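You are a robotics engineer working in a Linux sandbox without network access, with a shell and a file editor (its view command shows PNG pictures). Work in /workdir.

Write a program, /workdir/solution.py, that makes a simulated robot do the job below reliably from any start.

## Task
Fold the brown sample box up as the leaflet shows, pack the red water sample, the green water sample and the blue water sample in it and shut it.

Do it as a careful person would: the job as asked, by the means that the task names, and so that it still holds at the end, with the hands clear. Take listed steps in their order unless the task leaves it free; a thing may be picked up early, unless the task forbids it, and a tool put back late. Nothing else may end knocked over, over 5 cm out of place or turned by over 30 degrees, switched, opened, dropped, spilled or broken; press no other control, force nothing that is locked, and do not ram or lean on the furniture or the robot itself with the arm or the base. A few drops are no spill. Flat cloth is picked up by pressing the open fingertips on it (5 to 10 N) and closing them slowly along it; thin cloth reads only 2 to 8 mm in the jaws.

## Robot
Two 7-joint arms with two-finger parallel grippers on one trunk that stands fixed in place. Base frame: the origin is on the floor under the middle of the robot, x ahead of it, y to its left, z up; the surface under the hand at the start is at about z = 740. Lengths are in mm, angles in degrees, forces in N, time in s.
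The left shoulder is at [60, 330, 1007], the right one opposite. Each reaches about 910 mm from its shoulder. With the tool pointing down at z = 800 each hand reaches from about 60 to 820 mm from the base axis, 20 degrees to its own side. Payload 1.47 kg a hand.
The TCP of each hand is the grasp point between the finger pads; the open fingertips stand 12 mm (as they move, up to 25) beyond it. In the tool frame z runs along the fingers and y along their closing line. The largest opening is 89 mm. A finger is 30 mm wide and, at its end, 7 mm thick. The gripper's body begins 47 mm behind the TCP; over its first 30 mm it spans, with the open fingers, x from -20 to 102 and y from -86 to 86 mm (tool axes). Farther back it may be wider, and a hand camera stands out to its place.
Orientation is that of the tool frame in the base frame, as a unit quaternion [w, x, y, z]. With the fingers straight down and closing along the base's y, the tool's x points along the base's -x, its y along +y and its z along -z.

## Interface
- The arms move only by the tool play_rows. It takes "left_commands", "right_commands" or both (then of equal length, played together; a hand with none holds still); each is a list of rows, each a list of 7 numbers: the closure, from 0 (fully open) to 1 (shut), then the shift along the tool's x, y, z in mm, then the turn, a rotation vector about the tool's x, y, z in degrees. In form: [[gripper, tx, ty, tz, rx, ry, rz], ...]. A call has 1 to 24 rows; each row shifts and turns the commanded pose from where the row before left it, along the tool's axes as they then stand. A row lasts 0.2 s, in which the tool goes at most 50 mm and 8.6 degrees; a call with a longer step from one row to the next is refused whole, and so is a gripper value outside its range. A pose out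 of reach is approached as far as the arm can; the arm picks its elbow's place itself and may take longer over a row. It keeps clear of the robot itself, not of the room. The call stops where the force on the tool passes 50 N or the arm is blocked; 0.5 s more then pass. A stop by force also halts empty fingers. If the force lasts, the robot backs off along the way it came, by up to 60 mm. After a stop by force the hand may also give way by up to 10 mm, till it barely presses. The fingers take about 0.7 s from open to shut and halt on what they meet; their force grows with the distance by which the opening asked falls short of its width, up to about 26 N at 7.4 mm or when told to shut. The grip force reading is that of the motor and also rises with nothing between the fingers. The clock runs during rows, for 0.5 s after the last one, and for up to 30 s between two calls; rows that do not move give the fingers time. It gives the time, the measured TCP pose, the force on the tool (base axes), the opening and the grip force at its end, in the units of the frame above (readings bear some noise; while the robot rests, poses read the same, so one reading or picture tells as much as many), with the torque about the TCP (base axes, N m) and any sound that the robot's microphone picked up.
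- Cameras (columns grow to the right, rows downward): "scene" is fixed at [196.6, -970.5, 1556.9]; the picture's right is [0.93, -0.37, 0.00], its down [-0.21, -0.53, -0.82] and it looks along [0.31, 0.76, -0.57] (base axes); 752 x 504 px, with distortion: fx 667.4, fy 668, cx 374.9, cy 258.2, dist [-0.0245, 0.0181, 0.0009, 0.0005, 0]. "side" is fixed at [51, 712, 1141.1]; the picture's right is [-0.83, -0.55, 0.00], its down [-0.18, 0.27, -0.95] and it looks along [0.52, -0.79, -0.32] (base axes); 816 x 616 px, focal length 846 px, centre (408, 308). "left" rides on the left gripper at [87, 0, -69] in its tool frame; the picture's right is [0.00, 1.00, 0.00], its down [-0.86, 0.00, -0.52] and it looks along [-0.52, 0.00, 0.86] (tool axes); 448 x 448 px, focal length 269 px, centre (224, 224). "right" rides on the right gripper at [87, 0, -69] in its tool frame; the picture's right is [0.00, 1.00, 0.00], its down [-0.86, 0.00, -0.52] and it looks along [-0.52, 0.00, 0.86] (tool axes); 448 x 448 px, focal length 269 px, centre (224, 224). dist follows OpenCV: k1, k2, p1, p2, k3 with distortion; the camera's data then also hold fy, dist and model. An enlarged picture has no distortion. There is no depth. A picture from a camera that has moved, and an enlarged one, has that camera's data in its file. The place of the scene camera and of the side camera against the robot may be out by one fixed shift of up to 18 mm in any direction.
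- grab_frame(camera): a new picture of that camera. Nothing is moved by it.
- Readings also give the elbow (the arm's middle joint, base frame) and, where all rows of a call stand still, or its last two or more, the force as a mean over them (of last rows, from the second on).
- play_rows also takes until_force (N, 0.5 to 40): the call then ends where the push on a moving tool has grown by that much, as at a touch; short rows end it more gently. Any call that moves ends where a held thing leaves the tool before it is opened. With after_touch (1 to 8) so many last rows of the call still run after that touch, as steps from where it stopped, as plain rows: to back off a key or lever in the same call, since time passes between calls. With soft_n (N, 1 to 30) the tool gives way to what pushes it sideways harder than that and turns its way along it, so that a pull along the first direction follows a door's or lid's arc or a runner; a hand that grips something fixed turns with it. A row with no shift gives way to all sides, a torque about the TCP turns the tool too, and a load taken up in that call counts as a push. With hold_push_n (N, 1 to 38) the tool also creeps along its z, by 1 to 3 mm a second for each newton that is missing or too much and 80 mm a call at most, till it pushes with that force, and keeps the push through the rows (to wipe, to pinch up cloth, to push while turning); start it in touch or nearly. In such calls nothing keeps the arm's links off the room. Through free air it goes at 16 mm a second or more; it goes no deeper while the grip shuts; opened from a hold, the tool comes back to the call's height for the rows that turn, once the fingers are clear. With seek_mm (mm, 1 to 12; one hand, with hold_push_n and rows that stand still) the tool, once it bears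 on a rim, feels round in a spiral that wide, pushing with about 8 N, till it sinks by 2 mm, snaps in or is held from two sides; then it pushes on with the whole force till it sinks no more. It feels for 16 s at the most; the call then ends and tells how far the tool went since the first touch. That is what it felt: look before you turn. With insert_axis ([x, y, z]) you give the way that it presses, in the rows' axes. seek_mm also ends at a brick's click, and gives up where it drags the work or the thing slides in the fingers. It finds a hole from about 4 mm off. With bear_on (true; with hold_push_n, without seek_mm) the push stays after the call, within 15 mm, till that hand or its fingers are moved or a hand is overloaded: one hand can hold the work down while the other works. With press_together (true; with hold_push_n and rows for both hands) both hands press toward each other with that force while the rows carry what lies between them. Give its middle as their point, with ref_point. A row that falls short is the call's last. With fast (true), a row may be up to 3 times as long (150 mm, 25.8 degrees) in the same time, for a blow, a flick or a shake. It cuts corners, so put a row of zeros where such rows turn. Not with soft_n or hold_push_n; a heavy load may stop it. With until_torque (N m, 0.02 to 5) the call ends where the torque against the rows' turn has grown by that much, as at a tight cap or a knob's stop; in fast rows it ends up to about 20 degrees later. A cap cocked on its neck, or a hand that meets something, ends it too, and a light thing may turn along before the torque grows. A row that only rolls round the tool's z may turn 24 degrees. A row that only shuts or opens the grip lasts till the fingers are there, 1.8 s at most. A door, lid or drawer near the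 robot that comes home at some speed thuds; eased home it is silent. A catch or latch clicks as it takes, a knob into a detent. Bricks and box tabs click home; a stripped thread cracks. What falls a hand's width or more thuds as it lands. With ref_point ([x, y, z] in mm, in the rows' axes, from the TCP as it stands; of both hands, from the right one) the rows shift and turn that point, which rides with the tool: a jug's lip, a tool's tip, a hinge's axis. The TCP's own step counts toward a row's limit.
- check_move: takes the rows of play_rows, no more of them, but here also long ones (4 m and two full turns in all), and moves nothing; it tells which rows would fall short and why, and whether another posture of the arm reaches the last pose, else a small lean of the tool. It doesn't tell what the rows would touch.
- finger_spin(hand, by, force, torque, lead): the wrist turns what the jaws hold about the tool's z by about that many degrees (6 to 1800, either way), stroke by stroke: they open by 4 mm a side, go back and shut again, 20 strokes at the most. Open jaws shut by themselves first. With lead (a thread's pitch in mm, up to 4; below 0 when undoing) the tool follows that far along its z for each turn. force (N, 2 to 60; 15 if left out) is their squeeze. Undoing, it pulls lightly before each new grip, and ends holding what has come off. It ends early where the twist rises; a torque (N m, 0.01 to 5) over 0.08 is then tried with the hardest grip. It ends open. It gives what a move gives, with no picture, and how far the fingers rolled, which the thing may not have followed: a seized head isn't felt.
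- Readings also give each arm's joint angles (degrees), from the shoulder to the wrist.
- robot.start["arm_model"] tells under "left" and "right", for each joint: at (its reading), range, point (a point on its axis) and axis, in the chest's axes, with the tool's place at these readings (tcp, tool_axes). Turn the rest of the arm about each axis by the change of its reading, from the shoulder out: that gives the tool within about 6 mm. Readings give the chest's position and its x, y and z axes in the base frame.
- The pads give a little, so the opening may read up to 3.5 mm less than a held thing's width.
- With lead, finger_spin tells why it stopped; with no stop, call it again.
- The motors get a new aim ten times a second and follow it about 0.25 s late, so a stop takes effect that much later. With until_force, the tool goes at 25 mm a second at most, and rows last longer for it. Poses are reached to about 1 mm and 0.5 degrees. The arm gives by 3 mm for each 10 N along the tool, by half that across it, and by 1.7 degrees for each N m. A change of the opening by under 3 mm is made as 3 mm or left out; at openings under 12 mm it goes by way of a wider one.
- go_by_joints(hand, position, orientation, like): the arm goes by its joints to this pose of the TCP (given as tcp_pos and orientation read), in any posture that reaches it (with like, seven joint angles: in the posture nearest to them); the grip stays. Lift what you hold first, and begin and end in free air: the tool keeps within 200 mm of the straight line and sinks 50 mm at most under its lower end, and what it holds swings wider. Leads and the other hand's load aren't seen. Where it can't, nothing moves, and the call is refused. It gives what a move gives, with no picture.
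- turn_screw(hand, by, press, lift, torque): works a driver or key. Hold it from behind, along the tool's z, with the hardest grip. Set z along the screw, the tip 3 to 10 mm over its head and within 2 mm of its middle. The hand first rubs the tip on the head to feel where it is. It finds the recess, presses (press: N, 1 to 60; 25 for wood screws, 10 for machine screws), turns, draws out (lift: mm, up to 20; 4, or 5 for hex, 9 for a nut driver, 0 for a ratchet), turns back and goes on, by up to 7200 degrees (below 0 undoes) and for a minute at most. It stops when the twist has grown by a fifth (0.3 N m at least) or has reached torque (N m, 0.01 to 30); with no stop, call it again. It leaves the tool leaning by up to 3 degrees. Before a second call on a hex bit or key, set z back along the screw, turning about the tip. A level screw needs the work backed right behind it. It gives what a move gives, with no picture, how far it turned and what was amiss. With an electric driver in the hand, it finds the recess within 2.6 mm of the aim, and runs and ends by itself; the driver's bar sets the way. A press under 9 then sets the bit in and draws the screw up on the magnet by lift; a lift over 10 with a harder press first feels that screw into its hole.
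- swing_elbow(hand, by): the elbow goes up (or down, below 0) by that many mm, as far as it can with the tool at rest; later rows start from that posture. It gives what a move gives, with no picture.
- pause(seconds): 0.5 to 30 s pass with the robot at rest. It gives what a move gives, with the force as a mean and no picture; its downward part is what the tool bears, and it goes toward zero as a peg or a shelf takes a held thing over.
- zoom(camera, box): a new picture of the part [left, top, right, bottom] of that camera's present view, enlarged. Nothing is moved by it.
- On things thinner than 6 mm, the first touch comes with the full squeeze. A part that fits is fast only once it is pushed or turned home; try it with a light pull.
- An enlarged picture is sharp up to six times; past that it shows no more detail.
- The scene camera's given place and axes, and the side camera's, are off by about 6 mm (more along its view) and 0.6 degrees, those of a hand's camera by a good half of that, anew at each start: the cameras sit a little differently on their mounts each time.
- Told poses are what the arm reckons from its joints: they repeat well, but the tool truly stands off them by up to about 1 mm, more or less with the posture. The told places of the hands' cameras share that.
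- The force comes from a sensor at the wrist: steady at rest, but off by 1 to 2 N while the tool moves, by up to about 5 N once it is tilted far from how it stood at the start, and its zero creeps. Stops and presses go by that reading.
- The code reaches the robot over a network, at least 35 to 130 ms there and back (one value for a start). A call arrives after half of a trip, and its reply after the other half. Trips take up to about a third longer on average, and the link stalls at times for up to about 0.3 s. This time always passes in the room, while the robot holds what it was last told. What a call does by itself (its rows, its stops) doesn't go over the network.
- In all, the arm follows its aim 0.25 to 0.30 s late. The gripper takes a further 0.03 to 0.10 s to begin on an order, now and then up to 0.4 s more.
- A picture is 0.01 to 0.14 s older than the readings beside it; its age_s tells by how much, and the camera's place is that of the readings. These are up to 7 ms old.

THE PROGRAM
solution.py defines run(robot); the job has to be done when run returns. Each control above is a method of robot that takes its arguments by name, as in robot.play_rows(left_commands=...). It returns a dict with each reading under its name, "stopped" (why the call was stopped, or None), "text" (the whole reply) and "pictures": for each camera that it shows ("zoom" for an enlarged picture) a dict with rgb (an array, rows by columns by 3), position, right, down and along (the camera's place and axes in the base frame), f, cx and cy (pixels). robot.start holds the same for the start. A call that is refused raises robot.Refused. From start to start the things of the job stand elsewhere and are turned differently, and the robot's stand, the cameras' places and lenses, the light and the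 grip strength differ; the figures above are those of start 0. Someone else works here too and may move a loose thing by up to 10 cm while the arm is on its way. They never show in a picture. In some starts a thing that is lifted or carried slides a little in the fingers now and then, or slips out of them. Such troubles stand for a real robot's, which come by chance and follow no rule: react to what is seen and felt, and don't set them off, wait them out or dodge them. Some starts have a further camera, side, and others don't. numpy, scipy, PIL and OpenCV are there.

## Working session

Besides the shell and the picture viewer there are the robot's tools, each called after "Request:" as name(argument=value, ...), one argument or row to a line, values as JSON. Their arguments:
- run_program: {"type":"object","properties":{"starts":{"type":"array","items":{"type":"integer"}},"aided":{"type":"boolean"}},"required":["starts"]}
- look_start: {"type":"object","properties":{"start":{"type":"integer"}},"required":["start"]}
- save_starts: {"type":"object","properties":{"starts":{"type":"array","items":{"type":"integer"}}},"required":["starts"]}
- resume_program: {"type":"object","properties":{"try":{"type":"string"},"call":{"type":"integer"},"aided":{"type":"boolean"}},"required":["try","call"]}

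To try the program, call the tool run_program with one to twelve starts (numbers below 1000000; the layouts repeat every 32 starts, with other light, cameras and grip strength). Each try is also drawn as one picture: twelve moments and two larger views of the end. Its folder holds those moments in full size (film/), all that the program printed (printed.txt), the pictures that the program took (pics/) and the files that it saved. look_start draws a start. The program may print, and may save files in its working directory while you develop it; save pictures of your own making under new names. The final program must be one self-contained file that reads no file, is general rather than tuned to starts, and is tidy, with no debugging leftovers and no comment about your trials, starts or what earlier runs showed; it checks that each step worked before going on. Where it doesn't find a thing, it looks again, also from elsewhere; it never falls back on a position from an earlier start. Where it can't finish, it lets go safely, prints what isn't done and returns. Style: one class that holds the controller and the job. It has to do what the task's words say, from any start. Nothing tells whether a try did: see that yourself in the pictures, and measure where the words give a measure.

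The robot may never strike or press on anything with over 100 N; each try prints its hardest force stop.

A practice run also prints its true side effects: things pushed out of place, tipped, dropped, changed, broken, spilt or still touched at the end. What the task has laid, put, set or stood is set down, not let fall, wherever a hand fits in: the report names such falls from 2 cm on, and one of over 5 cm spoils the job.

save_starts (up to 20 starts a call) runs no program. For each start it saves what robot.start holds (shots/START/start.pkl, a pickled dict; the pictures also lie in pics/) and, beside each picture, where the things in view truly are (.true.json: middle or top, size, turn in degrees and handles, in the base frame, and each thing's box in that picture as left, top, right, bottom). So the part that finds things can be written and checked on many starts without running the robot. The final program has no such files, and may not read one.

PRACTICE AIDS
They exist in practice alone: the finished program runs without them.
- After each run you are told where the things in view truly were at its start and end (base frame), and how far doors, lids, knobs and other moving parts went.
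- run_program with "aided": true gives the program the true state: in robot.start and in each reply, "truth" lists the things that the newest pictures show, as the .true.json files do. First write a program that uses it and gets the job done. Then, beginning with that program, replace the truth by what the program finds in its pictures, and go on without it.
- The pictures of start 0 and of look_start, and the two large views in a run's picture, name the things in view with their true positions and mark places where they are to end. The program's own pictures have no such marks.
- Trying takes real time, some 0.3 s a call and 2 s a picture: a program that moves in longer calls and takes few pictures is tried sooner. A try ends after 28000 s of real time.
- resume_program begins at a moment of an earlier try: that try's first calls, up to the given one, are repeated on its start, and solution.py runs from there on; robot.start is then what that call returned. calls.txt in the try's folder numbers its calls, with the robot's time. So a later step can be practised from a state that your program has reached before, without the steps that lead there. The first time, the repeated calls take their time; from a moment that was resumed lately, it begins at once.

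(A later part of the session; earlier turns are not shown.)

```bash
cd /workdir && cat src/00_head.py src/10_arms.py
```

```text
"""Folds the sample box, packs the three water samples and shuts it.

Box frame: origin on the table under the middle of the box's floor, x across the blank, y towards the lid, z up.
Lengths are in mm, angles in degrees, forces in N.
"""
import itertools
import re
from types import SimpleNamespace

import cv2
import numpy as np
from scipy import ndimage, optimize
from scipy.spatial.transform import Rotation

HANDS = ("left", "right")
UP = np.array([0.0, 0.0, 1.0])
FULL_OPEN = 88.9
FINGER_HALF, FINGER_THICK = 15.0, 7.0
HOLD, BITE = 28.0, 9.5
GIVE_ACROSS, GIVE_ALONG = 0.53, 0.3  # mm that a fingertip yields per newton

CARD = 2.6
HALF_X, HALF_Y, WALL = 81.5, 66.5, 43.0
EAR_HINGE = 63.3
LID_HALF, LID_HINGE, FLAP_HINGE = 77.0, 109.6, 232.6
WING, FLAP = 35.0, 34.4
SAMPLE, SAMPLE_LENGTH = 28.0, 75.0
SLOTS = {"red": -46.0, "green": 0.0, "blue": 46.0}


def blank_panels():
    """Each panel's parent, a point on its crease, the way from the crease to its edge, and its outline when flat."""
    def mirrored(half):
        return half + [(-x, y) for x, y in reversed(half)]

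    panels = {
        "floor": (None, (0, 0), (1, 0), mirrored([(81.5, -66.5), (81.5, 66.5)])),
        "front wall": ("floor", (0, -66.5), (0, -1), mirrored([(83, -109.6), (83, -66.5)])),
        "wall top": ("front wall", (0, -109.6), (0, -1), mirrored([(79, -116.5), (79, -109.6)])),
        "inner wall": ("wall top", (0, -116.5), (0, -1),
                       mirrored([(28, -158.5), (28, -161.3), (62, -161.3), (62, -158.5), (76, -158.5), (79, -116.5)])),
        "back wall": ("floor", (0, 66.5), (0, 1), mirrored([(81.5, 66.5), (81.5, 109.6)])),
        "lid": ("back wall", (0, 109.6), (0, 1), mirrored([(77, 109.6), (77, 232.6)])),
        "flap": ("lid", (0, 232.6), (0, 1), mirrored([(72, 232.6), (61, 267)])),
    }
    for name, s in (("left", -1), ("right", 1)):
        for part, parent, crease, out, outline in (
                ("side", "floor", (81.5, 0), (1, 0), [(81.5, -63.3), (124.5, -63.3), (124.5, 63.3), (81.5, 63.3)]),
                ("front ear", name + " side", (103, -63.3), (0, -1),
                 [(84.5, -119.6), (113, -119.6), (123, -100), (123, -63.3), (84.5, -63.3)]),
                ("back ear", name + " side", (103, 63.3), (0, 1),
                 [(84.5, 63.3), (123, 63.3), (123, 94), (113, 113), (84.5, 113)]),
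                ("wing", "lid", (77, 186), (1, 0),
                 [(77, 114), (87, 118.5), (97, 128.5), (107.5, 144), (112, 160), (112, 213), (77, 226)])):
            panels[f"{name} {part}"] = (parent, (s * crease[0], crease[1]), (s * out[0], out[1]),
                                        [(s * x, y) for x, y in outline[::s]])
    return panels


def rim_points(panels):
    """Points along the outlines of the flat panels: the panel's number, the point and the way the outline runs."""
    rows = []
    for number, (_, _, _, outline) in enumerate(panels.values()):
        corners = np.array(outline, float)
        for a, b in zip(corners, np.roll(corners, -1, axis=0)):
            length = np.linalg.norm(b - a)
            count = int(length / 6)
            rows += [(number, *(a + (b - a) * (k + 0.5) / count), 0, *(b - a) / length, 0) for k in range(count)]
    rows = np.array(rows)
    return rows[:, 0].astype(int), rows[:, 1:4], rows[:, 4:7]


PANELS = blank_panels()
NAMES = list(PANELS)
RIM_PANEL, RIM_POINT, RIM_WAY = rim_points(PANELS)
CELL = 4.0
MAP = np.stack(np.meshgrid(np.arange(120, 1040, CELL), np.arange(-600, 600, CELL)), -1)


class Trouble(Exception):
    """A step that could not be completed."""


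def vec(*values):
    return np.array(values, float)


def unit(v):
    return np.asarray(v, float) / np.linalg.norm(v)


def sin(angle):
    return np.sin(np.radians(angle))


def cos(angle):
    return np.cos(np.radians(angle))


def wrap(angle):
    return (angle + 180.0) % 360.0 - 180.0


def heading(v):
    return float(np.degrees(np.arctan2(v[1], v[0])))


def level(angle):
    return vec(cos(angle), sin(angle), 0.0)


def turn(rotvec):
    return Rotation.from_rotvec(rotvec, degrees=True).as_matrix()


def turn_of(matrix):
    return Rotation.from_matrix(matrix).as_rotvec(degrees=True)


def tool_axes(spin, lean=(0.0, 0.0, 0.0)):
    """Fingers down with the camera towards the heading `spin`, then the wrist leant along the level vector `lean`."""
    x = level(spin)
    return turn(np.cross(UP, lean)) @ np.column_stack([x, np.cross(-UP, x), -UP])


def spin_and_lean(axes):
    side = np.cross(UP, -axes[:, 2])
    size = np.linalg.norm(side)
    tilt = side / size * np.degrees(np.arctan2(size, -axes[2, 2])) if size > 1e-9 else np.zeros(3)
    return heading(turn(-tilt) @ axes[:, 0]), np.cross(tilt, UP)


def tip_reach(opening):
    """How far the fingertips stand beyond the TCP: the fingers swing on 55 mm links."""
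    return np.sqrt(55.0 ** 2 - (opening / 2 - 9.0) ** 2) - 30.0


def grip_pose(point, axes, opening, towards=None):
    """The pose that brings the middle between the tips to `point`, or the pad's end of the finger lying `towards`."""
    offset = axes[:, 2] * tip_reach(opening)
    if towards is not None:
        offset = offset + axes[:, 1] * np.sign(axes[:, 1] @ towards) * opening / 2
    return point - offset, axes, opening


def hand_balls(opening):
    """Balls (x, y, z, radius) in the tool frame that cover the hand."""
    half, tip = opening / 2, tip_reach(opening)
    balls = [(87, 0, -76, 21), (60, 0, -100, 10), (-50, 0, -112, 27), (0, 0, -66, 22), (0, 0, -135, 42),
             (0, 0, -170, 43), (0, 0, -210, 45), (0, 0, -250, 47)]
    for s in (-1, 1):
        balls += [(x, s * (half + 4), tip - 6, 6) for x in (-9, 0, 9)]
        balls += [(x, s * (half + 7), tip - back, 8) for x in (-7, 7) for back in (16, 29)]
        balls += [(0, s * (half + 12), tip - 44, 14), (0, s * (half + 26), tip - 59, 13),
                  (0, s * (44 + 0.66 * half), -50 - 0.2 * half, 13), (0, s * 31, -68, 24), (0, s * 22, -102, 33)]
    return np.array(balls, float)


def pick(image, pixels):
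    """The image's values at fractional (column, row) places; zero outside it."""
    return ndimage.map_coordinates(image, [pixels[..., 1], pixels[..., 0]], order=1)


def slope_of(image):
    return np.stack(np.gradient(image)[::-1], -1)


def gap_between(a, b):
    return float((np.linalg.norm(a[:, None, :3] - b[None, :, :3], axis=2) - a[:, None, 3] - b[None, :, 3]).min())


class BoxPacker:
    """The controller of both arms, and the job."""

    # ---- Arm control. A pose is (TCP, tool axes, opening). ----

    def init_arms(self):
        self.reading = self.robot.start
        self.aim = {hand: self.pose(hand) for hand in HANDS}
        self.chest = vec(*self.reading["chest position"]), np.array(self.reading["chest axes"], float).T
        self.bearing = set()

    def pose(self, hand):
        w, x, y, z = self.reading[hand + "_orientation"]
        return (vec(*self.reading[hand + "_tcp_pos"]), Rotation.from_quat([x, y, z, w]).as_matrix(),
                float(np.clip(self.reading[hand + "_grip_width"], 0.0, FULL_OPEN)))

    def force(self, hand):
        return vec(*self.reading[hand + "_ft_force"])

    def joints(self, hand):
        return vec(*self.reading[hand + "_joint angles"])

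    def resync(self, hand):
        self.aim[hand] = self.pose(hand)[:2] + (self.aim[hand][2],)

    def play(self, tracks, **options):
        """Plays one pose per row for each hand; returns why it was stopped, or None."""
        count = max(map(len, tracks.values()))
        for first in range(0, count, 24):
            commands = {}
            for hand, track in tracks.items():
                rows = []
                for pose in (list(track) + [track[-1]] * (count - len(track)))[first:first + 24]:
                    point, axes, _ = self.aim[hand]
                    closure = np.clip(1 - pose[2] / FULL_OPEN, 0, 1)
                    rows.append([float(v) for v in (closure, *(axes.T @ (pose[0] - point)), *turn_of(axes.T @ pose[1]))])
                    self.aim[hand] = pose
                commands[hand + "_commands"] = rows
            self.reading = self.robot.play_rows(**commands, **options)
            if self.reading["stopped"]:
                row = re.search(r"row (\d+)", self.reading["stopped"])
                self.rows_done = first + (int(row.group(1)) if row else len(rows))
                for hand, track in tracks.items():
                    self.aim[hand] = self.pose(hand)[:2] + (track[min(self.rows_done, len(track)) - 1][2],)
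                return self.reading["stopped"]
        return None

    def stroke(self, hand, track, **options):
        """Plays a track that works on card, which comes and goes between the open fingers without being carried."""
        while True:
            track = self.between(self.aim[hand], track[:1], 20.0) + list(track[1:])
            stop = self.play({hand: track}, **options)
            if stop is None or "held thing" not in stop:
                return stop
            track = track[min(self.rows_done, len(track) - 1):]

    @staticmethod
    def between(start, goals, step=45.0, degrees=8.0):
        """Rows along straight lines from `start` through the goals."""
        track = []
        for goal in goals:
            shift, rotation = goal[0] - start[0], turn_of(start[1].T @ goal[1])
            count = int(np.ceil(max(np.linalg.norm(shift) / step, np.linalg.norm(rotation) / degrees, 1)))
            for k in np.arange(1, count + 1) / count:
                track.append((start[0] + k * shift, start[1] @ turn(k * rotation), start[2] + k * (goal[2] - start[2])))
            start = goal
        return track

    def move(self, hand, goals, step=45.0, **options):
        return self.play({hand: self.between(self.aim[hand], goals, step)}, **options)

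    def shifted(self, hand, shift):
        point, axes, opening = self.aim[hand]
        return point + shift, axes, opening

    def set_opening(self, hand, opening):
        self.play({hand: [self.aim[hand][:2] + (opening,)]})

    def wait(self, seconds):
        self.reading = self.robot.pause(seconds=seconds)

    def touch(self, hand, shift, force=3.0, step=2.0):
        """Moves by up to `shift` until something is felt; tells whether it was."""
        before, way = self.force(hand), unit(shift)
        if self.move(hand, [self.shifted(hand, shift)], step, until_force=force) is None:
            return False
        give = GIVE_ALONG if abs(way[2]) > 0.7 else GIVE_ACROSS
        self.aim[hand] = self.shifted(hand, way * give * max(0.0, (before - self.force(hand)) @ way))
        return True

    def bear_down(self, hand, force):
        """Presses straight down from just above a surface and keeps pressing."""
        down = [float(v) for v in -self.aim[hand][1][2]]
        for _ in range(3):
            self.play({hand: [self.aim[hand]] * 5}, hold_push_n=force, bear_on=True, insert_axis=down)
            self.resync(hand)
            self.aim[hand] = self.shifted(hand, -UP * GIVE_ALONG * self.force(hand)[2])
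            self.bearing.add(hand)
            if self.force(hand)[2] > 0.7 * force:
                return
        raise Trouble("the holding hand finds nothing to press on")

    def settle(self, hands):
        """In free air the readings show the true commanded pose; tells whether that is where it was meant to be."""
        there = True
        for hand in hands:
            (point, axes, _), (aim, aim_axes, _) = self.pose(hand), self.aim[hand]
            if np.linalg.norm(point - aim) > 1.5 or np.linalg.norm(turn_of(axes.T @ aim_axes)) > 0.8:
                self.resync(hand)
                there = False
        return there

    # ---- Kinematics, for choosing how to hold the hands. ----

    def forward(self, hand, joints):
        """TCP, tool axes, joint points and joint axes for a batch of joint angles."""
        model = self.model[hand]
        count = len(joints)
        rotation, shift = np.tile(self.chest[1], (count, 1, 1)), np.tile(self.chest[0], (count, 1))
        points, axes = [], []
        for k in range(7):
            point, axis = vec(*model["point"][k]), unit(model["axis"][k])
            points.append(rotation @ point + shift)
            axes.append(rotation @ axis)
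            rotation = rotation @ turn(np.outer(joints[:, k] - model["at"][k], axis))
            shift = points[-1] - rotation @ point
        return (rotation @ vec(*model["tcp"]) + shift, rotation @ np.array(model["tool_axes"]).T,
                np.stack(points, 1), np.stack(axes, 1))

    def inverse(self, hand, poses):
        """Elbow-up joint angles for each pose, the joint points, and a margin that is negative out of reach."""
        goal, goal_axes = np.array([p[0] for p in poses]), np.array([p[1] for p in poses])
        model = self.model[hand]
        shoulder = self.chest[0] + self.chest[1] @ model["point"][0]
        sense = np.sign(model["axis"][0][2])
        wrist = goal - 247.0 * goal_axes[:, :, 2] - shoulder
        bearing = np.degrees(np.arctan2(wrist[:, 1], wrist[:, 0]))
        joints = np.tile(vec(0, 10, 0, 110, 0, 60, 0), (len(poses), 1))
        joints[:, 0] = sense * bearing
        seed_axes = self.forward(hand, joints)[1]
        roll = np.einsum("nij,ni->nj", seed_axes, goal_axes[:, :, 0])
        joints[:, 6] = sense * np.degrees(np.arctan2(roll[:, 1], roll[:, 0]))
        free = [0, 1, 3, 4, 5, 6]
        for _ in range(18):
            tcp, axes, points, joint_axes = self.forward(hand, joints)
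            error = np.hstack([goal - tcp, 200 * np.radians(turn_of(goal_axes @ axes.transpose(0, 2, 1)))])
            jacobian = np.concatenate([np.cross(joint_axes, tcp[:, None] - points), 200 * joint_axes], 2)[:, free]
            normal = jacobian @ jacobian.transpose(0, 2, 1) + 100.0 * np.eye(6)
            change = np.degrees(np.linalg.solve(normal, jacobian @ error[:, :, None])[:, :, 0])
            joints[:, free] += change / np.maximum(1, np.abs(change).max(1, keepdims=True) / 25)
        joints[:, 6] = wrap(joints[:, 6])
        limits = np.array(model["range"])
        margin = np.minimum(joints - limits[:, 0], limits[:, 1] - joints).min(1)
        margin = np.minimum(margin, 636.0 - np.linalg.norm(points[:, 5] - points[:, 1], axis=1))
        miss = np.linalg.norm(error, axis=1)
        return joints, points, np.where(miss > 3, -10 - miss, margin)

    @staticmethod
    def arm_balls(pose, points=None):
        """Balls in the base frame that cover the hand and, given the joint points, the forearm."""
        balls = hand_balls(pose[2])
        balls[:, :3] = balls[:, :3] @ pose[1].T + pose[0]
        if points is None:
            return balls
        forearm = [(*(points[5] + k * (points[3] - points[5])), 55.0) for k in np.linspace(0, 1, 6)]
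        return np.vstack([balls, forearm])

    def rate(self, hand, options, obstacles=None):
        """For each option (a list of poses): its margin to the joints' limits and to obstacles, and the balls swept."""
        joints, points, margins = self.inverse(hand, [pose for option in options for pose in option])
        rated, first = [], 0
        for option in options:
            part = slice(first, first + len(option))
            first += len(option)
            margin = margins[part].min() if np.ptp(joints[part, 6]) < 200 else -10.0
            balls = np.vstack([self.arm_balls(pose, p) for pose, p in zip(option, points[part])])
            margin = min(margin, self.room_gap(balls))
            if obstacles is not None and margin > 0:
                margin = min(margin, 4 * gap_between(balls, obstacles))
            rated.append((margin, balls))
        return rated

    def effort(self, hand, pose):
        """A small cost for turning the wrist from where it is."""
        return 0.02 * abs(self.inverse(hand, [pose])[0][0, 6] - self.joints(hand)[6])

    def beside(self, hand, options, other, pose):
        """A score for each option of a hand while the other one stands at `pose`."""
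        obstacle = self.arm_balls(pose, self.inverse(other, [pose])[1][0])
        return [min(margin, gap_between(balls, obstacle) - 8, 25.0) - self.effort(hand, option[0])
                for option, (margin, balls) in zip(options, self.rate(hand, options))]

    def choose_pair(self, work_options, hold_options, obstacles=None, then=None):
        """The best (margin, working hand, index of its option, holding hand, index of its option).

        `then` lists for each work option the options of which the holding hand needs one at the work's end."""
        best = (-np.inf,)
        for worker, holder in (HANDS, HANDS[::-1]):
            works = self.rate(worker, work_options)
            if max(margin for margin, _ in works) <= 0:
                continue
            holds = self.rate(holder, hold_options, obstacles)
            efforts = 0.02 * np.abs(self.inverse(holder, [o[0] for o in hold_options])[0][:, 6] - self.joints(holder)[6])
            for i, (work_margin, work_balls) in enumerate(works):
                if work_margin > 0 and then:
                    work_margin = min(work_margin, max(self.beside(holder, then[i], worker, work_options[i][-1])))
                if work_margin <= 0:
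                    continue
                effort = self.effort(worker, work_options[i][0])
                for j, (hold_margin, hold_balls) in enumerate(holds):
                    bonus = -effort - efforts[j]
                    margin = min(work_margin, hold_margin, 30.0)
                    if margin > 0 and margin + bonus > best[0]:
                        margin = min(margin, gap_between(work_balls, hold_balls))
                        if margin > 0 and margin + bonus > best[0]:
                            best = (margin + bonus, worker, i, holder, j)
        return best if len(best) > 1 else None

    # ---- Travel through free air. ----

    def raised(self, pose, height):
        """The pose lifted until no part of the hand is lower than `height` over the table."""
        balls = self.arm_balls(pose)
        lift = self.table + height - (balls[:, 2] - balls[:, 3]).min()
        return pose[0] + UP * max(lift, 0.0), pose[1], pose[2]

    def flight(self, hand, stops, step, degrees):
        """Rows through the stops, the wrist turning the way round that its last joint allows."""
        rolls = self.inverse(hand, stops)[0][:, 6]
        rolls[0] += 360 * np.round((self.joints(hand)[6] - rolls[0]) / 360)
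        sense = -np.sign(self.model[hand]["axis"][0][2])
        track = []
        for a, b, roll in zip(stops, stops[1:], np.diff(rolls)):
            (spin, lean), (end_spin, end_lean) = spin_and_lean(a[1]), spin_and_lean(b[1])
            change = sense * roll + wrap(end_spin - spin - sense * roll)
            rotation = abs(change) + np.linalg.norm(end_lean - lean)
            count = int(np.ceil(max(np.linalg.norm(b[0] - a[0]) / step, rotation / degrees, 1)))
            for k in np.arange(1, count + 1) / count:
                track.append((a[0] + k * (b[0] - a[0]), tool_axes(spin + k * change, lean + k * (end_lean - lean)), b[2]))
        return track

    def rest_pose(self, hand, like=None):
        side = 1 if hand == "left" else -1
        like = like or self.aim[hand]
        point = vec(370, side * 250, self.table + 230)
        bearing = heading(point - vec(60, side * 330, 0))
        spin = bearing + np.clip(wrap(spin_and_lean(like[1])[0] - bearing), -140, 140)
        return point, tool_axes(spin), like[2]

    def lift_off(self, hands, height):
        """Lifts the hands straight up."""
        tracks = {}
        for hand in hands:
            goal = self.raised(self.aim[hand], height)
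            if goal[0][2] > self.aim[hand][0][2] + 1:
                ease = [self.shifted(hand, 12 * UP)] if hand in self.bearing else []
                tracks[hand] = self.between(self.aim[hand], ease + [goal])
        if tracks:
            self.play(tracks)
            self.bearing -= set(tracks)
            self.settle(tracks)

    def travel(self, goals, height=75.0, gentle=False):
        """Brings the hands over their goals, at least `height` above the table all the way."""
        self.lift_off(goals, height)
        goals = {hand: self.raised(goal, height) for hand, goal in goals.items()}
        step, degrees = (35.0, 8.0) if gentle else (60.0, 17.0)
        for _ in range(3):
            ways = {}
            for hand in HANDS:
                start = self.aim[hand]
                if hand in goals:
                    goal = goals[hand]
                    detour = self.rest_pose(hand, goal)
                    aside = detour[0], start[1], start[2]
                    routes = [[start, goal], [start, detour, goal], [start, aside, detour, goal]]
                    ways[hand] = [self.flight(hand, route, step, degrees) for route in routes]
                    ways[hand] = [[self.raised(pose, height) for pose in way] for way in ways[hand]]
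                    ways[hand] += [[start] * delay + way for way in ways[hand] for delay in (4, 10)]
                else:
                    ways[hand] = [[start]]
            best = None
            for left, right in sorted(itertools.product(ways["left"], ways["right"]), key=lambda p: max(map(len, p))):
                gap = self.flight_gap(left, right)
                if best is None or gap > best[0] + 1:
                    best = gap, {"left": left, "right": right}
                if gap > 15:
                    break
            self.play({hand: best[1][hand] for hand in goals}, **({} if gentle else {"fast": True}))
            if self.settle(goals):
                return
        raise Trouble("a hand does not get to its place")

    def flight_gap(self, left, right):
        gap = np.inf
        for k in range(max(len(left), len(right))):
            a, b = (self.arm_balls(track[min(k, len(track) - 1)]) for track in (left, right))
            gap = min(gap, gap_between(a, b), self.room_gap(a), self.room_gap(b))
        return gap
```

```bash
cd /workdir && cat src/20_box.py src/25_see.py
```

```text
    # ---- The box as it stands. ----

    def at(self, x, y, z=0.0):
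        """A point of the box frame in the base frame."""
        return vec(*self.centre, self.table) + self.way(x, y, z)

    def way(self, x, y, z=0.0):
        return x * level(self.yaw) + y * level(self.yaw + 90) + z * UP

    def frames(self, angles=None):
        """For each panel, the rotation and shift that take it from the flat blank to its place in the base frame."""
        angles = {**self.angles, **(angles or {})}
        bends = turn([vec(out[1], -out[0], 0) * angles.get(name, 0.0) for name, (_, _, out, _) in PANELS.items()])
        frames = {None: (turn(self.yaw * UP), self.at(0, 0, CARD / 2))}
        for (name, (parent, crease, _, _)), bend in zip(PANELS.items(), bends):
            (rotation, shift), pivot = frames[parent], vec(*crease, 0)
            frames[name] = rotation @ bend, shift + rotation @ (pivot - bend @ pivot)
        return np.array([frames[name][0] for name in PANELS]), np.array([frames[name][1] for name in PANELS])

    def placed(self, panels, points, angles=None):
        """Where points of the numbered panels of the flat blank are now."""
        rotations, shifts = self.frames(angles)
        return np.einsum("nij,...nj->...ni", rotations[panels], points) + shifts[panels]

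    def folded(self, name, x, y, angles=None):
        return self.placed([NAMES.index(name)], vec(x, y, 0)[None], angles)[0]

    def box_balls(self):
        """Small balls along the edges of the panels that stand off the table."""
        points = self.placed(RIM_PANEL, RIM_POINT)
        points = np.vstack([points[points[:, 2] > self.table + 10], vec(0, 0, 0)])
        return np.column_stack([points, np.full(len(points), 2.0)])

    def drag(self, centre, yaw):
        """Takes the box by a standing side and slides it over the table to a new place."""
        swing, shift = wrap(yaw - self.yaw), vec(*(centre - self.centre), 0)
        count = int(max(abs(swing) / 4, np.linalg.norm(shift) / 12)) + 1
        options = []
        for s, name in ((-1, "left side"), (1, "right side")):
            if self.angles.get(name, 0) > 60:
                for camera in (90, 270):
                    places = [(self.at(0, 0, 16) + k * shift, self.yaw + k * swing) for k in np.linspace(0, 1, count + 1)]
                    options.append([grip_pose(point + s * (HALF_X + 1) * level(angle), tool_axes(angle + camera), 0.0)
                                    for point, angle in places])
        margin, hand, index = max((min(margin, 30) - self.effort(hand, options[i][0]), hand, i)
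                                  for hand in HANDS for i, (margin, _) in enumerate(self.rate(hand, options)))
        if margin <= 0:
            raise Trouble("no hand can slide the box")
        track = options[index]
        other = HANDS[hand == "left"]
        first = track[0][:2] + (44.0,)
        self.travel({hand: first, other: self.rest_pose(other)})
        self.move(hand, [first], 15.0)
        self.set_opening(hand, 0.0)
        self.st(hand, "gripped")
        self.stroke(hand, track[1:])
        self.st(hand, "dragged")
        self.set_opening(hand, 44.0)
        self.lift_off([hand], 75.0)
        self.centre, self.yaw = vec(*centre), yaw
        return hand

    # ---- Seeing, with the cameras on the hands. ----

    def view(self, hand, picture=None):
        """A picture, prepared for measuring; `clear` marks where the robot itself is not in the way."""
        picture = picture or self.robot.grab_frame(camera=hand)["pictures"][hand]
        logs = np.log(cv2.GaussianBlur(picture["rgb"].astype(np.float32), (0, 0), 0.7) + 10)
        view = SimpleNamespace(hand=hand, logs=logs, light=logs.mean(2), warmth=logs[..., 0] - logs[..., 2],
                               position=vec(*picture["position"]), f=picture["f"], middle=vec(picture["cx"], picture["cy"]) - 0.5,
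                               axes=np.column_stack([picture[axis] for axis in ("right", "down", "along")]))
        view.clear = np.zeros_like(view.light)
        view.clear[3:-35, 3:-3] = 1
        for side in HANDS:
            balls = self.arm_balls(self.pose(side), None if side == hand else self.forward(side, self.joints(side)[None])[2][0])
            for pixel, depth, radius in zip(self.project(view, balls[:, :3]), (balls[:, :3] - view.position) @ view.axes[:, 2], balls[:, 3]):
                if depth > 1.6 * radius + 20:
                    cv2.circle(view.clear, tuple(int(v) for v in pixel), int(view.f * (radius + 6) / (depth - 0.3 * radius)), 0, -1)
        return view

    def project(self, view, points):
        mount = self.mounts[view.hand]
        local = ((points - view.position) @ view.axes - mount[:3]) @ turn(mount[3:])
        return view.middle + view.f * local[..., :2] / np.maximum(local[..., 2:], 1.0)

    def from_above(self, view, image, height=0.0):
        """The image laid out on the level plane `height` over the table, cell by cell of the map."""
        return pick(image, self.project(view, np.dstack([MAP, np.full(MAP.shape[:2], self.table + height)])))

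    def shape_in(self, view, angles=None):
        """The part of the picture that the box covers."""
        rotations, shifts = self.frames(angles)
        mask = np.zeros(view.light.shape, np.uint8)
        for rotation, shift, (_, _, _, outline) in zip(rotations, shifts, PANELS.values()):
            for z in (-1.0, 1.0):
                corners = self.project(view, np.array([(x, y, z) for x, y in outline]) @ rotation.T + shift)
                cv2.fillPoly(mask, [np.clip(corners * 16, -1e6, 1e6).astype(np.int32)], 1, shift=4)
        return mask.astype(np.float32)

    def contour(self, view):
        """The box's outline against its surroundings: panel numbers, flat points, pixels and outward directions."""
        faces = RIM_POINT + np.multiply.outer((-CARD / 2, CARD / 2), UP)[:, None]
        low, high, ahead = self.project(view, self.placed(RIM_PANEL, np.array([*faces, faces[0] + RIM_WAY])))
        across = (ahead - low)[:, ::-1] * (1, -1)
        across /= np.linalg.norm(across, axis=1, keepdims=True) + 1e-9
        mask, found = self.shape_in(view), []
        for outward in (across, -across):
            upper = (np.sum((high - low) * outward, 1) > 0)[:, None]
            pixels = np.where(upper, high, low)
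            good = (pick(mask, pixels + 2 * outward) + pick(mask, pixels + 5 * outward) < 0.2) & (pick(mask, pixels - 2 * outward) > 0.5)
            good &= pick(view.clear, pixels + 4 * outward) * pick(view.clear, pixels - 4 * outward) > 0.9
            found.append((RIM_PANEL[good], np.where(upper, faces[1], faces[0])[good], pixels[good], outward[good]))
        return [np.concatenate(parts) for parts in zip(*found)]

    @staticmethod
    def edge_near(view, pixels, outward, reach):
        """How far out from each pixel the card ends, and how plainly."""
        offsets = np.arange(-reach - 1.5, reach + 1.6, 0.5)
        lines = pixels[:, None] + offsets[None, :, None] * outward[:, None]
        aside = outward[:, None, ::-1] * (1, -1)
        warmth, light = (sum(pick(image, lines + k * aside) for k in (-1, 0, 1)) / 3 for image in (view.warmth, view.light))
        steps = warmth[:, :-4] - warmth[:, 4:] + 0.3 * np.abs(light[:, :-4] - light[:, 4:])
        best, rows = 1 + np.argmax(steps[:, 1:-1], 1), np.arange(len(pixels))
        before, peak, after = (steps[rows, best + k] for k in (-1, 0, 1))
        fine = np.clip(0.5 * (after - before) / np.maximum(2 * peak - before - after, 1e-6), -1, 1)
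        return offsets[best + 2] + 0.5 * fine, peak

    def fit_box(self, views, loose=(), calibrate=False):
        """Moves the model of the box onto its outline in the views; returns the share of the outline that is confirmed.

        The `loose` creases may bend too. To `calibrate` is to fit the cameras' mounts and the table's height as well."""
        def adopt(values):
            self.centre, self.yaw = values[:2], values[2]
            self.angles.update(zip(loose, values[3:]))
            if calibrate:
                self.table, self.mounts = values[-13], dict(zip(HANDS, values[-12:].reshape(2, 6)))

        def misfit(values):
            adopt(values)
            errors = [weights * np.sum((self.project(view, self.placed(panels, points)) - targets) * outward, 1)
                      for view, panels, points, targets, outward, weights in matches]
            return np.concatenate(errors + [(values - first) / spread])

        first = vec(*self.centre, self.yaw, *(self.angles.get(name, 0.0) for name in loose))
        spread = vec(10, 10, 3, *[4] * len(loose))
        if calibrate:
            first = np.concatenate([first, [self.table], *self.mounts.values()])
            spread = np.concatenate([spread, [0.5], *[(2, 2, 2, 0.25, 0.25, 0.25)] * 2])
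        values = first
        for reach in (9, 5, 3):
            matches = []
            for view in views:
                panels, points, pixels, outward = self.contour(view)
                offsets, strength = self.edge_near(view, pixels, outward, reach)
                matches.append((view, panels, points, pixels + offsets[:, None] * outward, outward, np.clip(strength / 0.2, 0, 1)))
            values = optimize.least_squares(misfit, values, loss="soft_l1" if reach > 5 else "cauchy", f_scale=0.7,
                                            x_scale=spread, max_nfev=8).x
            adopt(values)
        return self.agreement(views)

    def agreement(self, views):
        """The share of the expected outline that the views show, in the direction in which it is least."""
        hits, total = np.zeros(2), np.full(2, 6.0)
        for view in views:
            panels, points, pixels, outward = self.contour(view)
            offsets, strength = self.edge_near(view, pixels, outward, 5)
            spots = self.placed(panels, points)
            for k, way in enumerate((self.way(1, 0), self.way(0, 1))):
                shift = self.project(view, spots + way) - pixels
                share = np.sum(shift * outward, 1) ** 2 / (np.sum(shift ** 2, 1) + 1e-9)
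                hits[k] += share @ ((np.abs(offsets) < 2) & (strength > 0.05))
                total[k] += share.sum()
        return float((hits / total).min())

    def search_box(self, views, turns):
        """Tries the box's outline at every place of the map, turned by each of `turns`, and adopts the best."""
        slopes = []
        for view in views:
            slope = slope_of(cv2.GaussianBlur(self.from_above(view, view.warmth), (0, 0), 0.8))
            slope *= (cv2.erode(self.from_above(view, view.clear), np.ones((5, 5))) > 0.9)[..., None]
            slopes.append(cv2.GaussianBlur(slope / (np.linalg.norm(slope, axis=2, keepdims=True) + 0.02), (0, 0), 1.0))
        best, half = (-np.inf,), 85
        for self.yaw in self.yaw + np.asarray(turns):
            score = 0
            for view, slope in zip(views, slopes):
                rays = self.placed(RIM_PANEL, RIM_POINT) - view.position
                spots = view.position[:2] + rays[:, :2] * (self.table - view.position[2]) / rays[:, 2:] - self.centre
                shape = np.zeros((2 * half + 1,) * 2, np.float32)
                for number in range(len(PANELS)):
                    cv2.fillPoly(shape, [((spots[RIM_PANEL == number] / CELL + half) * 16).astype(np.int32)], 1, shift=4)
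                rim = slope_of(cv2.morphologyEx(shape, cv2.MORPH_CLOSE, np.ones((3, 3))))
                score = score + sum(cv2.filter2D(slope[..., k], -1, rim[..., k], borderType=cv2.BORDER_CONSTANT) for k in (0, 1))
            cell = np.unravel_index(np.argmax(score), score.shape)
            best = max(best, (score[cell], *MAP[cell], wrap(self.yaw)))
        self.centre, self.yaw = vec(*best[1:3]), best[3]

    def sight_sample(self, view, colour, floor=0.0):
        """(Doubt, centre, heading) of a sample that lies `floor` over the table, if the view shows the whole of it."""
        red, green, blue = view.logs.transpose(2, 0, 1)
        tint = {"red": np.minimum(red - green - 0.6, red - green - 1.5 * (green - blue) - 0.2),
                "green": np.minimum(green - red - 0.2, green - blue - 0.1), "blue": np.minimum(blue - red - 0.4, blue - green - 0.2)}[colour]
        mask = cv2.morphologyEx((tint > 0).astype(np.uint8), cv2.MORPH_OPEN, np.ones((2, 2)))
        size = 3 + int(12 * view.f / (view.position[2] - self.table))
        labels, count = ndimage.label(cv2.dilate(mask, np.ones((size, size))))
        mount, sightings = self.mounts[view.hand], []
        for label in range(1, count + 1):
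            pixels = np.argwhere((labels == label) & (mask > 0))[:, ::-1]
            if len(pixels) < 40 or np.mean(pick(view.clear, pixels + 0.0)) < 0.99:
                continue
            hull = cv2.convexHull(pixels.astype(np.float32))[:, 0]
            rays = np.column_stack([(hull - view.middle) / view.f, np.ones(len(hull))]) @ turn(mount[3:]).T @ view.axes.T
            eye = view.position + view.axes @ mount[:3]
            if rays[:, 2].max() > -0.3:
                continue
            low, high = ((eye + rays * (self.table + floor + z - eye[2]) / rays[:, 2:])[:, :2].astype(np.float32) for z in (5, SAMPLE - 3))
            area, footprint = cv2.intersectConvexConvex(low, high)
            if area > 500:
                corners = cv2.boxPoints(cv2.minAreaRect(footprint))
                across, along = sorted((corners[1] - corners[0], corners[2] - corners[1]), key=np.linalg.norm)
                doubt = abs(np.linalg.norm(along) - SAMPLE_LENGTH + 3) + abs(np.linalg.norm(across) - SAMPLE)
                if doubt < 22:
                    sightings.append((doubt, tuple(corners.mean(0).astype(float)), heading(along)))
        return min(sightings, default=None)

    def edge_cells(self, view):
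        """The cells of the map where the view shows an edge beside box and samples, its slope, and whether it is brown on white."""
        clear = cv2.erode(self.from_above(view, view.clear * (1 - self.shape_in(view))), np.ones((5, 5))) > 0.9
        for centre, _ in self.samples.values():
            clear &= np.linalg.norm(MAP - centre, axis=2) > 55
        light, warmth = (slope_of(self.from_above(view, cv2.GaussianBlur(image, (0, 0), 0.8))) for image in (view.light, view.warmth))
        slope = light + warmth * np.sign(np.sum(light * warmth, 2, keepdims=True))
        edge = clear & (np.linalg.norm(slope, axis=2) > 0.04)
        drawn = (np.linalg.norm(warmth, axis=2) > 0.05) & (np.sum(light * warmth, 2) < -0.004)
        return MAP[edge], slope[edge], drawn[edge]

    def on_table(self, points):
        """How far the points lie within the table's edges."""
        points = np.asarray(points)[..., :2]
        return np.min([limit - points @ normal for normal, limit in self.borders] + [np.full(points.shape[:-1], 999.0)], 0)

    @staticmethod
    def line_votes(spots, slopes, angles):
        """How much edge lies along each straight line, by the heading of its normal and its distance in cells."""
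        votes = []
        for angle in angles:
            weights = np.abs(slopes @ level(angle)[:2]) - 3 * np.abs(slopes @ level(angle + 90)[:2])
            cells = np.clip(spots @ level(angle)[:2] / CELL + 0.5, 0, 160).astype(int)
            votes.append(np.bincount(cells, np.clip(weights / 0.06, 0, 1) * (cells > 15), 161)[:160])
        votes = ndimage.uniform_filter1d(np.array(votes), 3) * CELL
        return votes - ndimage.uniform_filter1d(votes, 15)

    def find_table(self, edges):
        """Finds the table's edges beside the box and before it: long straight lines on which the views agree."""
        self.borders, angles = [], np.arange(70, 291)
        while len(self.borders) < 5:
            votes = np.array([self.line_votes(spots[inside] - self.centre, slopes[inside], angles)
                              for spots, slopes, _ in edges for inside in [self.on_table(spots) > 14]])
            support = votes.sum(0) - votes.max(0)
            index, far = np.unravel_index(np.argmax(support), support.shape)
            self.log("border", angles[index], far * CELL, support.max())
            if support.max() < 130:
                return
            normal = level(angles[index])[:2]
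            self.borders.append((normal, far * CELL + normal @ self.centre))

    def find_leaflet(self, edges):
        """Finds the largest patch of drawings on the table, and the line along its foot."""
        def cells(spots):
            return tuple(np.round((spots - MAP[0, 0]) / CELL).astype(int).T[::-1])

        marks = np.concatenate([spots[drawn & (self.on_table(spots) > 20)] for spots, _, drawn in edges])
        density = np.zeros(MAP.shape[:2])
        np.add.at(density, cells(marks), 1)
        labels, _ = ndimage.label(ndimage.gaussian_filter(density, 5) > 0.06)
        sizes = np.bincount(labels[cells(marks)], minlength=2)[1:]
        self.leaflet = None
        if sizes.max() > 100:
            patch = labels == 1 + np.argmax(sizes)
            marks = marks[patch[cells(marks)]]
            angles = heading(marks.mean(0) - self.centre) + np.arange(-50, 51)
            patch = ndimage.binary_dilation(patch, iterations=5)
            sharpness = sum(np.sum(self.line_votes(spots[near] - self.centre, slopes[near], angles) ** 2, 1)
                            for spots, slopes, _ in edges for near in [patch[cells(spots)] & (self.on_table(spots) > 20)])
            normal = level(angles[np.argmax(sharpness)])[:2]
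            self.leaflet = normal, np.percentile(marks @ normal, 2) - 15
        self.log("leaflet", sizes.max(), self.leaflet and heading(self.leaflet[0]) or 0)
```

```bash
cd /workdir && cat src/30_fold.py
```

```text
    # ---- Folding: one hand bears on the blank while the other works. ----

    @staticmethod
    def tip_pose(point, away, lean, camera):
        """The shut hand, leaning `away`, with the lowest edge of its tip at `point`."""
        corner = (FINGER_HALF if camera % 180 == 0 else FINGER_THICK) * (cos(lean) * away - sin(lean) * UP) * (lean > 0)
        return grip_pose(point - corner, tool_axes(heading(away) + camera, lean * away), 0.0)

    def hold_options(self, points, away):
        """Poses of the shut hand just over the given points of the blank, leaning `away` more or less."""
        return [[self.tip_pose(point + (CARD + 4.0) * UP, away, lean, camera)]
                for point, lean, camera in itertools.product(points, (0, 20, 40), (0, 90, 180, 270))]

    def begin_pair(self, work_options, hold_options, force=HOLD, then=None):
        """Brings one hand to bear on the blank and the other over its work; returns the latter and its option."""
        choice = self.choose_pair(work_options, hold_options, self.box_balls(), then)
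        if choice is None:
            raise Trouble("the hands cannot both reach this part of the box")
        margin, worker, i, holder, j = choice
        self.log("pair", round(margin), worker, i, holder, j)
        self.travel({worker: work_options[i][0], holder: hold_options[j][0]})
        self.move(holder, [hold_options[j][0]])
        self.bear_down(holder, force)
        self.drift = (self.pose(holder)[0] - hold_options[j][0][0]) * [1, 1, 0]
        self.centre = self.centre + self.drift[:2]
        self.log("drift", self.drift)
        self.move(worker, [work_options[i][0]])
        return worker, i

    # A lane is the upright plane in which a hand works: (point under the crease, way out to the edge, hand's axes).

    @staticmethod
    def lanes(crease, out, asides=(0.0,)):
        """The hand may have its camera to either side and may lean along the crease."""
        return [(crease, out, turn(-aside * out) @ tool_axes(heading(out) + camera)) for aside in asides for camera in (90, 270)]

    @staticmethod
    def pad_pose(lane, u, z, lean=6.0, opening=70.0):
        """The open hand, leaning outwards, with the lower end of its outer pad at (u, z)."""
        crease, out, axes = lane
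        tilt = turn(np.cross(UP, lean * out))
        low = (FINGER_HALF - 3.0) * abs(axes[2, 0]) * (tilt @ UP)
        return grip_pose(crease + u * out + z * UP + low, tilt @ axes, opening, out)

    def push_pose(self, lane, lengths, angles, lean, opening, inset=10.0):
        """The outer pad behind a row of panels at the given angles, its tip `inset` short of the free edge."""
        def along(angle):
            return vec(cos(angle), sin(angle))

        slopes = np.cumsum(angles)
        face = max(slopes[-1], 90.0 - lean)
        edge = CARD / 2 * (along(90) + along(slopes[-1] - 90)) + sum(n * along(a) for n, a in zip(lengths, slopes))
        normal = along(face - 90)
        clear = -min(normal @ (across * along(-lean) + up * along(90 - lean)) for across, up in ((0, 1.4), (2, 0), (7, 0)))
        snug = np.interp(slopes[-1], [40, 70], [2.0, 0.0]) * along(slopes[-1])
        return self.pad_pose(lane, *(edge - snug - inset * along(face) + clear * normal), lean, opening)

    @staticmethod
    def stages(table, steps):
        """Values between the rows of a table, changing by at most `steps` at a time."""
        table = np.array(table, float)
        rows = [table[0]]
        for a, b in zip(table, table[1:]):
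            rows += list(np.linspace(a, b, int(np.ceil(np.max(np.abs(b - a) / steps))) + 1)[1:])
        return rows

    def catch_edge(self, hand, lane, reach, angle=45.0, grip=12.0):
        """Lifts a flat panel by friction on its edge, so that it stays off the table; returns the corrected lane."""
        crease, out, axes = lane
        for _ in range(3):
            self.move(hand, [self.pad_pose(lane, reach + 7, 5)])
            self.touch(hand, -9 * UP, 2.0)
            floor = self.pose(hand)[0][2] - self.pad_pose(lane, 0, 0)[0][2]
            floor += 0.8 if floor < -0.7 else -0.4
            free, depth = self.force(hand), 4.5
            for _ in range(5):
                self.move(hand, [self.pad_pose(lane, reach - depth, floor)], 3.0)
                self.st(hand, "bite")
                push = (self.force(hand) - free) @ out
                if push > BITE - 2.0:
                    break
                depth += 0.7 * (BITE - push)
            edge = (self.pose(hand)[0] - self.pad_pose(lane, 0, 0)[0]) @ out
            give = np.clip((edge - reach + depth) / max(push, 1.0), 0.5, 1.0)
            lifted = []
            for a in np.arange(5.0, angle + 1, 5.0):
                load = turn(vec(0, 0, a)) @ vec(np.interp(a, [0, 15], [BITE, grip]), -np.interp(a, [0, 10, 40], [0, 2.5, 4]), 0)
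                lifted.append(self.pad_pose(lane, edge - reach * (1 - cos(a)) - give * load[0],
                                            floor + reach * sin(a) - GIVE_ALONG * load[1]))
            self.step_play(hand, lifted)
            caught = (self.force(hand) - free) @ out > 1.8
            self.log("floor", floor, "crease", edge - reach, "caught", caught)
            self.move(hand, [self.pad_pose(lane, reach + 10, reach * sin(angle) + 4)], 12.0)
            if caught:
                return crease + (edge - reach + 1.6) * out + floor * UP, out, axes
        raise Trouble("the edge of the card cannot be lifted")

    def get_behind(self, hand, lane, first):
        """Brings the pad down outside a lifted edge and slides it in to the pose `first`."""
        point, axes, opening = first
        self.move(hand, [(point + 14 * lane[1] + 12 * UP, axes, opening), (point + 10 * lane[1], axes, opening)], 9.0)
        self.move(hand, [first], 4.0)

    def raise_panel(self, crease, out, reach, angle, hold_points, dwell=0.0, start=0.0):
        """Takes a panel, flat or standing at `start`, by its edge and bends it over to `angle`."""
        def stroke(lane):
            table = [(np.degrees(np.arcsin(12.5 / reach)), 15, 70), (50, 18, 60), (100, 18, 30), (angle, 10 if angle < 150 else 4, 30)]
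            rows = [row for row in self.stages(table, [8, 6, 10]) if row[0] > start - 25]
            return [self.push_pose(lane, [reach], row[:1], *row[1:]) for row in rows]

        lanes = self.lanes(crease, out)
        options = [[self.pad_pose(lane, reach + 7, 5 + (start > 20) * 55), self.pad_pose(lane, 0.7 * reach, 25), *stroke(lane)[::-7]]
                   for lane in lanes]
        hand, index = self.begin_pair(options, self.hold_options(hold_points, -out))
        lane = (crease + self.drift, *lanes[index][1:])
        if start <= 20:
            lane = self.catch_edge(hand, lane, reach)
        track = stroke(lane)
        self.get_behind(hand, lane, track[0])
        self.peek(hand, "rest")
        if self.step_play(hand, track[1:]):
            raise Trouble("the fold is blocked")
        self.peek(hand, "most")
        if dwell:
            self.wait(dwell)
        self.move(hand, track[:-11:-2], 15.0)
        self.lift_off(HANDS, 75.0)
        return hand

    def fold_side(self, s):
        name = "right side" if s > 0 else "left side"
        hand = self.raise_panel(self.at(s * HALF_X, 0), self.way(s, 0), WALL, 143.0,
                                [self.at(-s * x, 0) for x in (60, 45, 30)], dwell=15.0)
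        self.angles[name] = 83.0
        return hand

    def fold_ear(self, s, t, angle=170.0):
        """Sweeps the ear at the corner (s, t) round its crease until it nearly lies on the side."""
        side = "right" if s > 0 else "left"
        slope = 1 / np.tan(np.radians(self.angles[side + " side"]))
        tip = 10.0
        inward, onward = self.way(-s, 0), self.way(0, t)

        def pose(psi, axes, clear=0.0):
            hinge = self.at(s * (HALF_X + (tip - CARD / 2) * slope + clear), t * EAR_HINGE, tip)
            along, normal = cos(psi) * onward + sin(psi) * inward, sin(psi) * onward - cos(psi) * inward
            corner = sum(size * axis * np.tanh(8 * axis @ normal) for size, axis in ((FINGER_HALF, axes[:, 0]), (7.0, axes[:, 1])))
            return grip_pose(hinge + np.interp(psi, [0, 120, 160], [30, 30, 38]) * along + CARD / 2 * normal + corner, axes, 0.0)

        frames = [tool_axes(self.yaw + camera) for camera in (0, 180)]
        options = [[pose(0, axes, 16 + 35 * slope), pose(90, axes), pose(angle, axes)] for axes in frames]
        holds = self.hold_options([self.at(0, y) for y in (140, 180, 220)], self.way(0, 1))
        if t > 0:
            holds += self.hold_options([self.at(0, -35)], self.way(0, -1))
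        hand, index = self.begin_pair(options, holds, 15.0)
        track = self.between(self.aim[hand], [pose(psi, frames[index]) for psi in np.linspace(0, angle, 14)], 9.0)
        self.step_play(hand, track)
        self.move(hand, [pose(psi, frames[index]) for psi in np.linspace(angle, 70, 6)], 15.0)
        self.lift_off(HANDS, 60.0)
        self.angles[f"{side} {'back' if t > 0 else 'front'} ear"] = 87.0
        return hand

    def roll_front(self):
        """Raises the front wall, rolls its inner part down over the ears and seats the tabs."""
        out, lengths = self.way(0, -1), (43.1, 6.9, 42.0)

        def bend(lane):
            table = [(0, 14, 1, 15, 70), (8, 28, 8, 18, 70), (60, 28, 8, 18, 40), (93, 28, 8, 22, 30), (93, 97, 12, 22, 30),
                     (92, 97, 16, 20, 0), (90, 97, 34, 18, 0)]
            return [self.push_pose(lane, lengths, row[:3], *row[3:]) for row in self.stages(table, [6, 9, 9, 6, 12])]

        def pinch(lane, x):
            table = [(40, 22, 20, FULL_OPEN), (20, 26, 28, FULL_OPEN), (1.5, 38, 32, FULL_OPEN), (1.5, 38, 32, 54),
                     (1.5, 28, 28, 47), (1.5, 16, 24, 40), (1.5, 13, 15, 30), (1.5, 12, 6, 17), (1.5, 12, 0, 4)]
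            lane = (lane[0] + self.way(x, 0), out, turn(-20.0 * np.sign(x) * out) @ lane[2])
            return [self.pad_pose(lane, *row) for row in self.stages(table, [6, 4, 5, 7])]

        def presses(x):
            return [[self.tip_pose(self.at(-1.2 * x, -62.5, 56), self.way(-np.sign(x) * sin(aside), cos(aside)), lean, camera)]
                    for aside, lean, camera in itertools.product((50, 90), (20, 35, 50), (0, 90, 180, 270))]

        plans = list(itertools.product(self.lanes(self.at(0, -HALF_Y), out, [0.0]), (-45, 45)))
        options = [[self.pad_pose(lane, 99, 5), *bend(lane)[::-7], *pinch(lane, x)[::-9][::-1]] for lane, x in plans]
        hand, index = self.begin_pair(options, self.hold_options([self.at(0, y) for y in (35, 50)], -out),
                                      then=[presses(x) for _, x in plans])
        lane, x = plans[index]
        lane = self.catch_edge(hand, (self.at(0, -109.6), *lane[1:]), 48.9, 55.0)
        lane = (lane[0] - 43.1 * out, *lane[1:])
        track = bend(lane)
        self.get_behind(hand, lane, track[0])
        self.peek(hand, "rest")
        self.step_play(hand, track[1:])
        self.wait(3.0)
        self.move(hand, track[:8:-2], 15.0)
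        track = pinch(lane, x)
        point, axes, opening = track[0]
        self.move(hand, [self.shifted(hand, 25 * out + 35 * UP), (point + 15 * out + 65 * UP, axes, opening)], 25.0)
        self.move(hand, [track[0]], 20.0)
        self.chunk = 6
        self.step_play(hand, track[1:] + track[-1:] * 2)
        self.seat_tabs(hand, presses(x))
        self.step_play(hand, [self.pose(hand)[:2] + (24.0,)])
        self.lift_off(HANDS, 70.0)
        return hand

    def seat_tabs(self, pincher, options):
        """Presses on the wall top, beside the hand that pinches the wall, until the tabs click into their slots."""
        hand = HANDS[pincher == "left"]
        scores = self.beside(hand, options, pincher, self.pose(pincher))
        self.log("seat", np.argmax(scores), max(scores))
        goal = options[int(np.argmax(scores))][0]
        self.travel({hand: goal}, 65.0)
        self.move(hand, [goal], 10.0)
        self.touch(hand, -14 * UP, 3.0)
        for _ in range(4):
            self.move(hand, [self.shifted(hand, -3.5 * UP)], 2.0)
            self.st(hand, "press")
            heard = "click" in self.reading["text"]
            self.peek(pincher)
            if heard:
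                break
        self.lift_off([hand], 70.0)

    def fold_wing(self, s, angle=165.0, **o):
        hand = self.raise_panel(self.at(s * LID_HALF, 186), self.way(s, 0), WING, angle,
                                [self.at(-s * x, 186) for x in (60, 45, 30)], **o)
        self.angles["right wing" if s > 0 else "left wing"] = 85.0
        return hand

    def fold_flap(self, angle=165.0, **o):
        hand = self.raise_panel(self.at(0, FLAP_HINGE), self.way(0, 1), FLAP, angle, [self.at(0, y) for y in (128, 140)], **o)
        self.angles["flap"] = 85.0
        return hand
```

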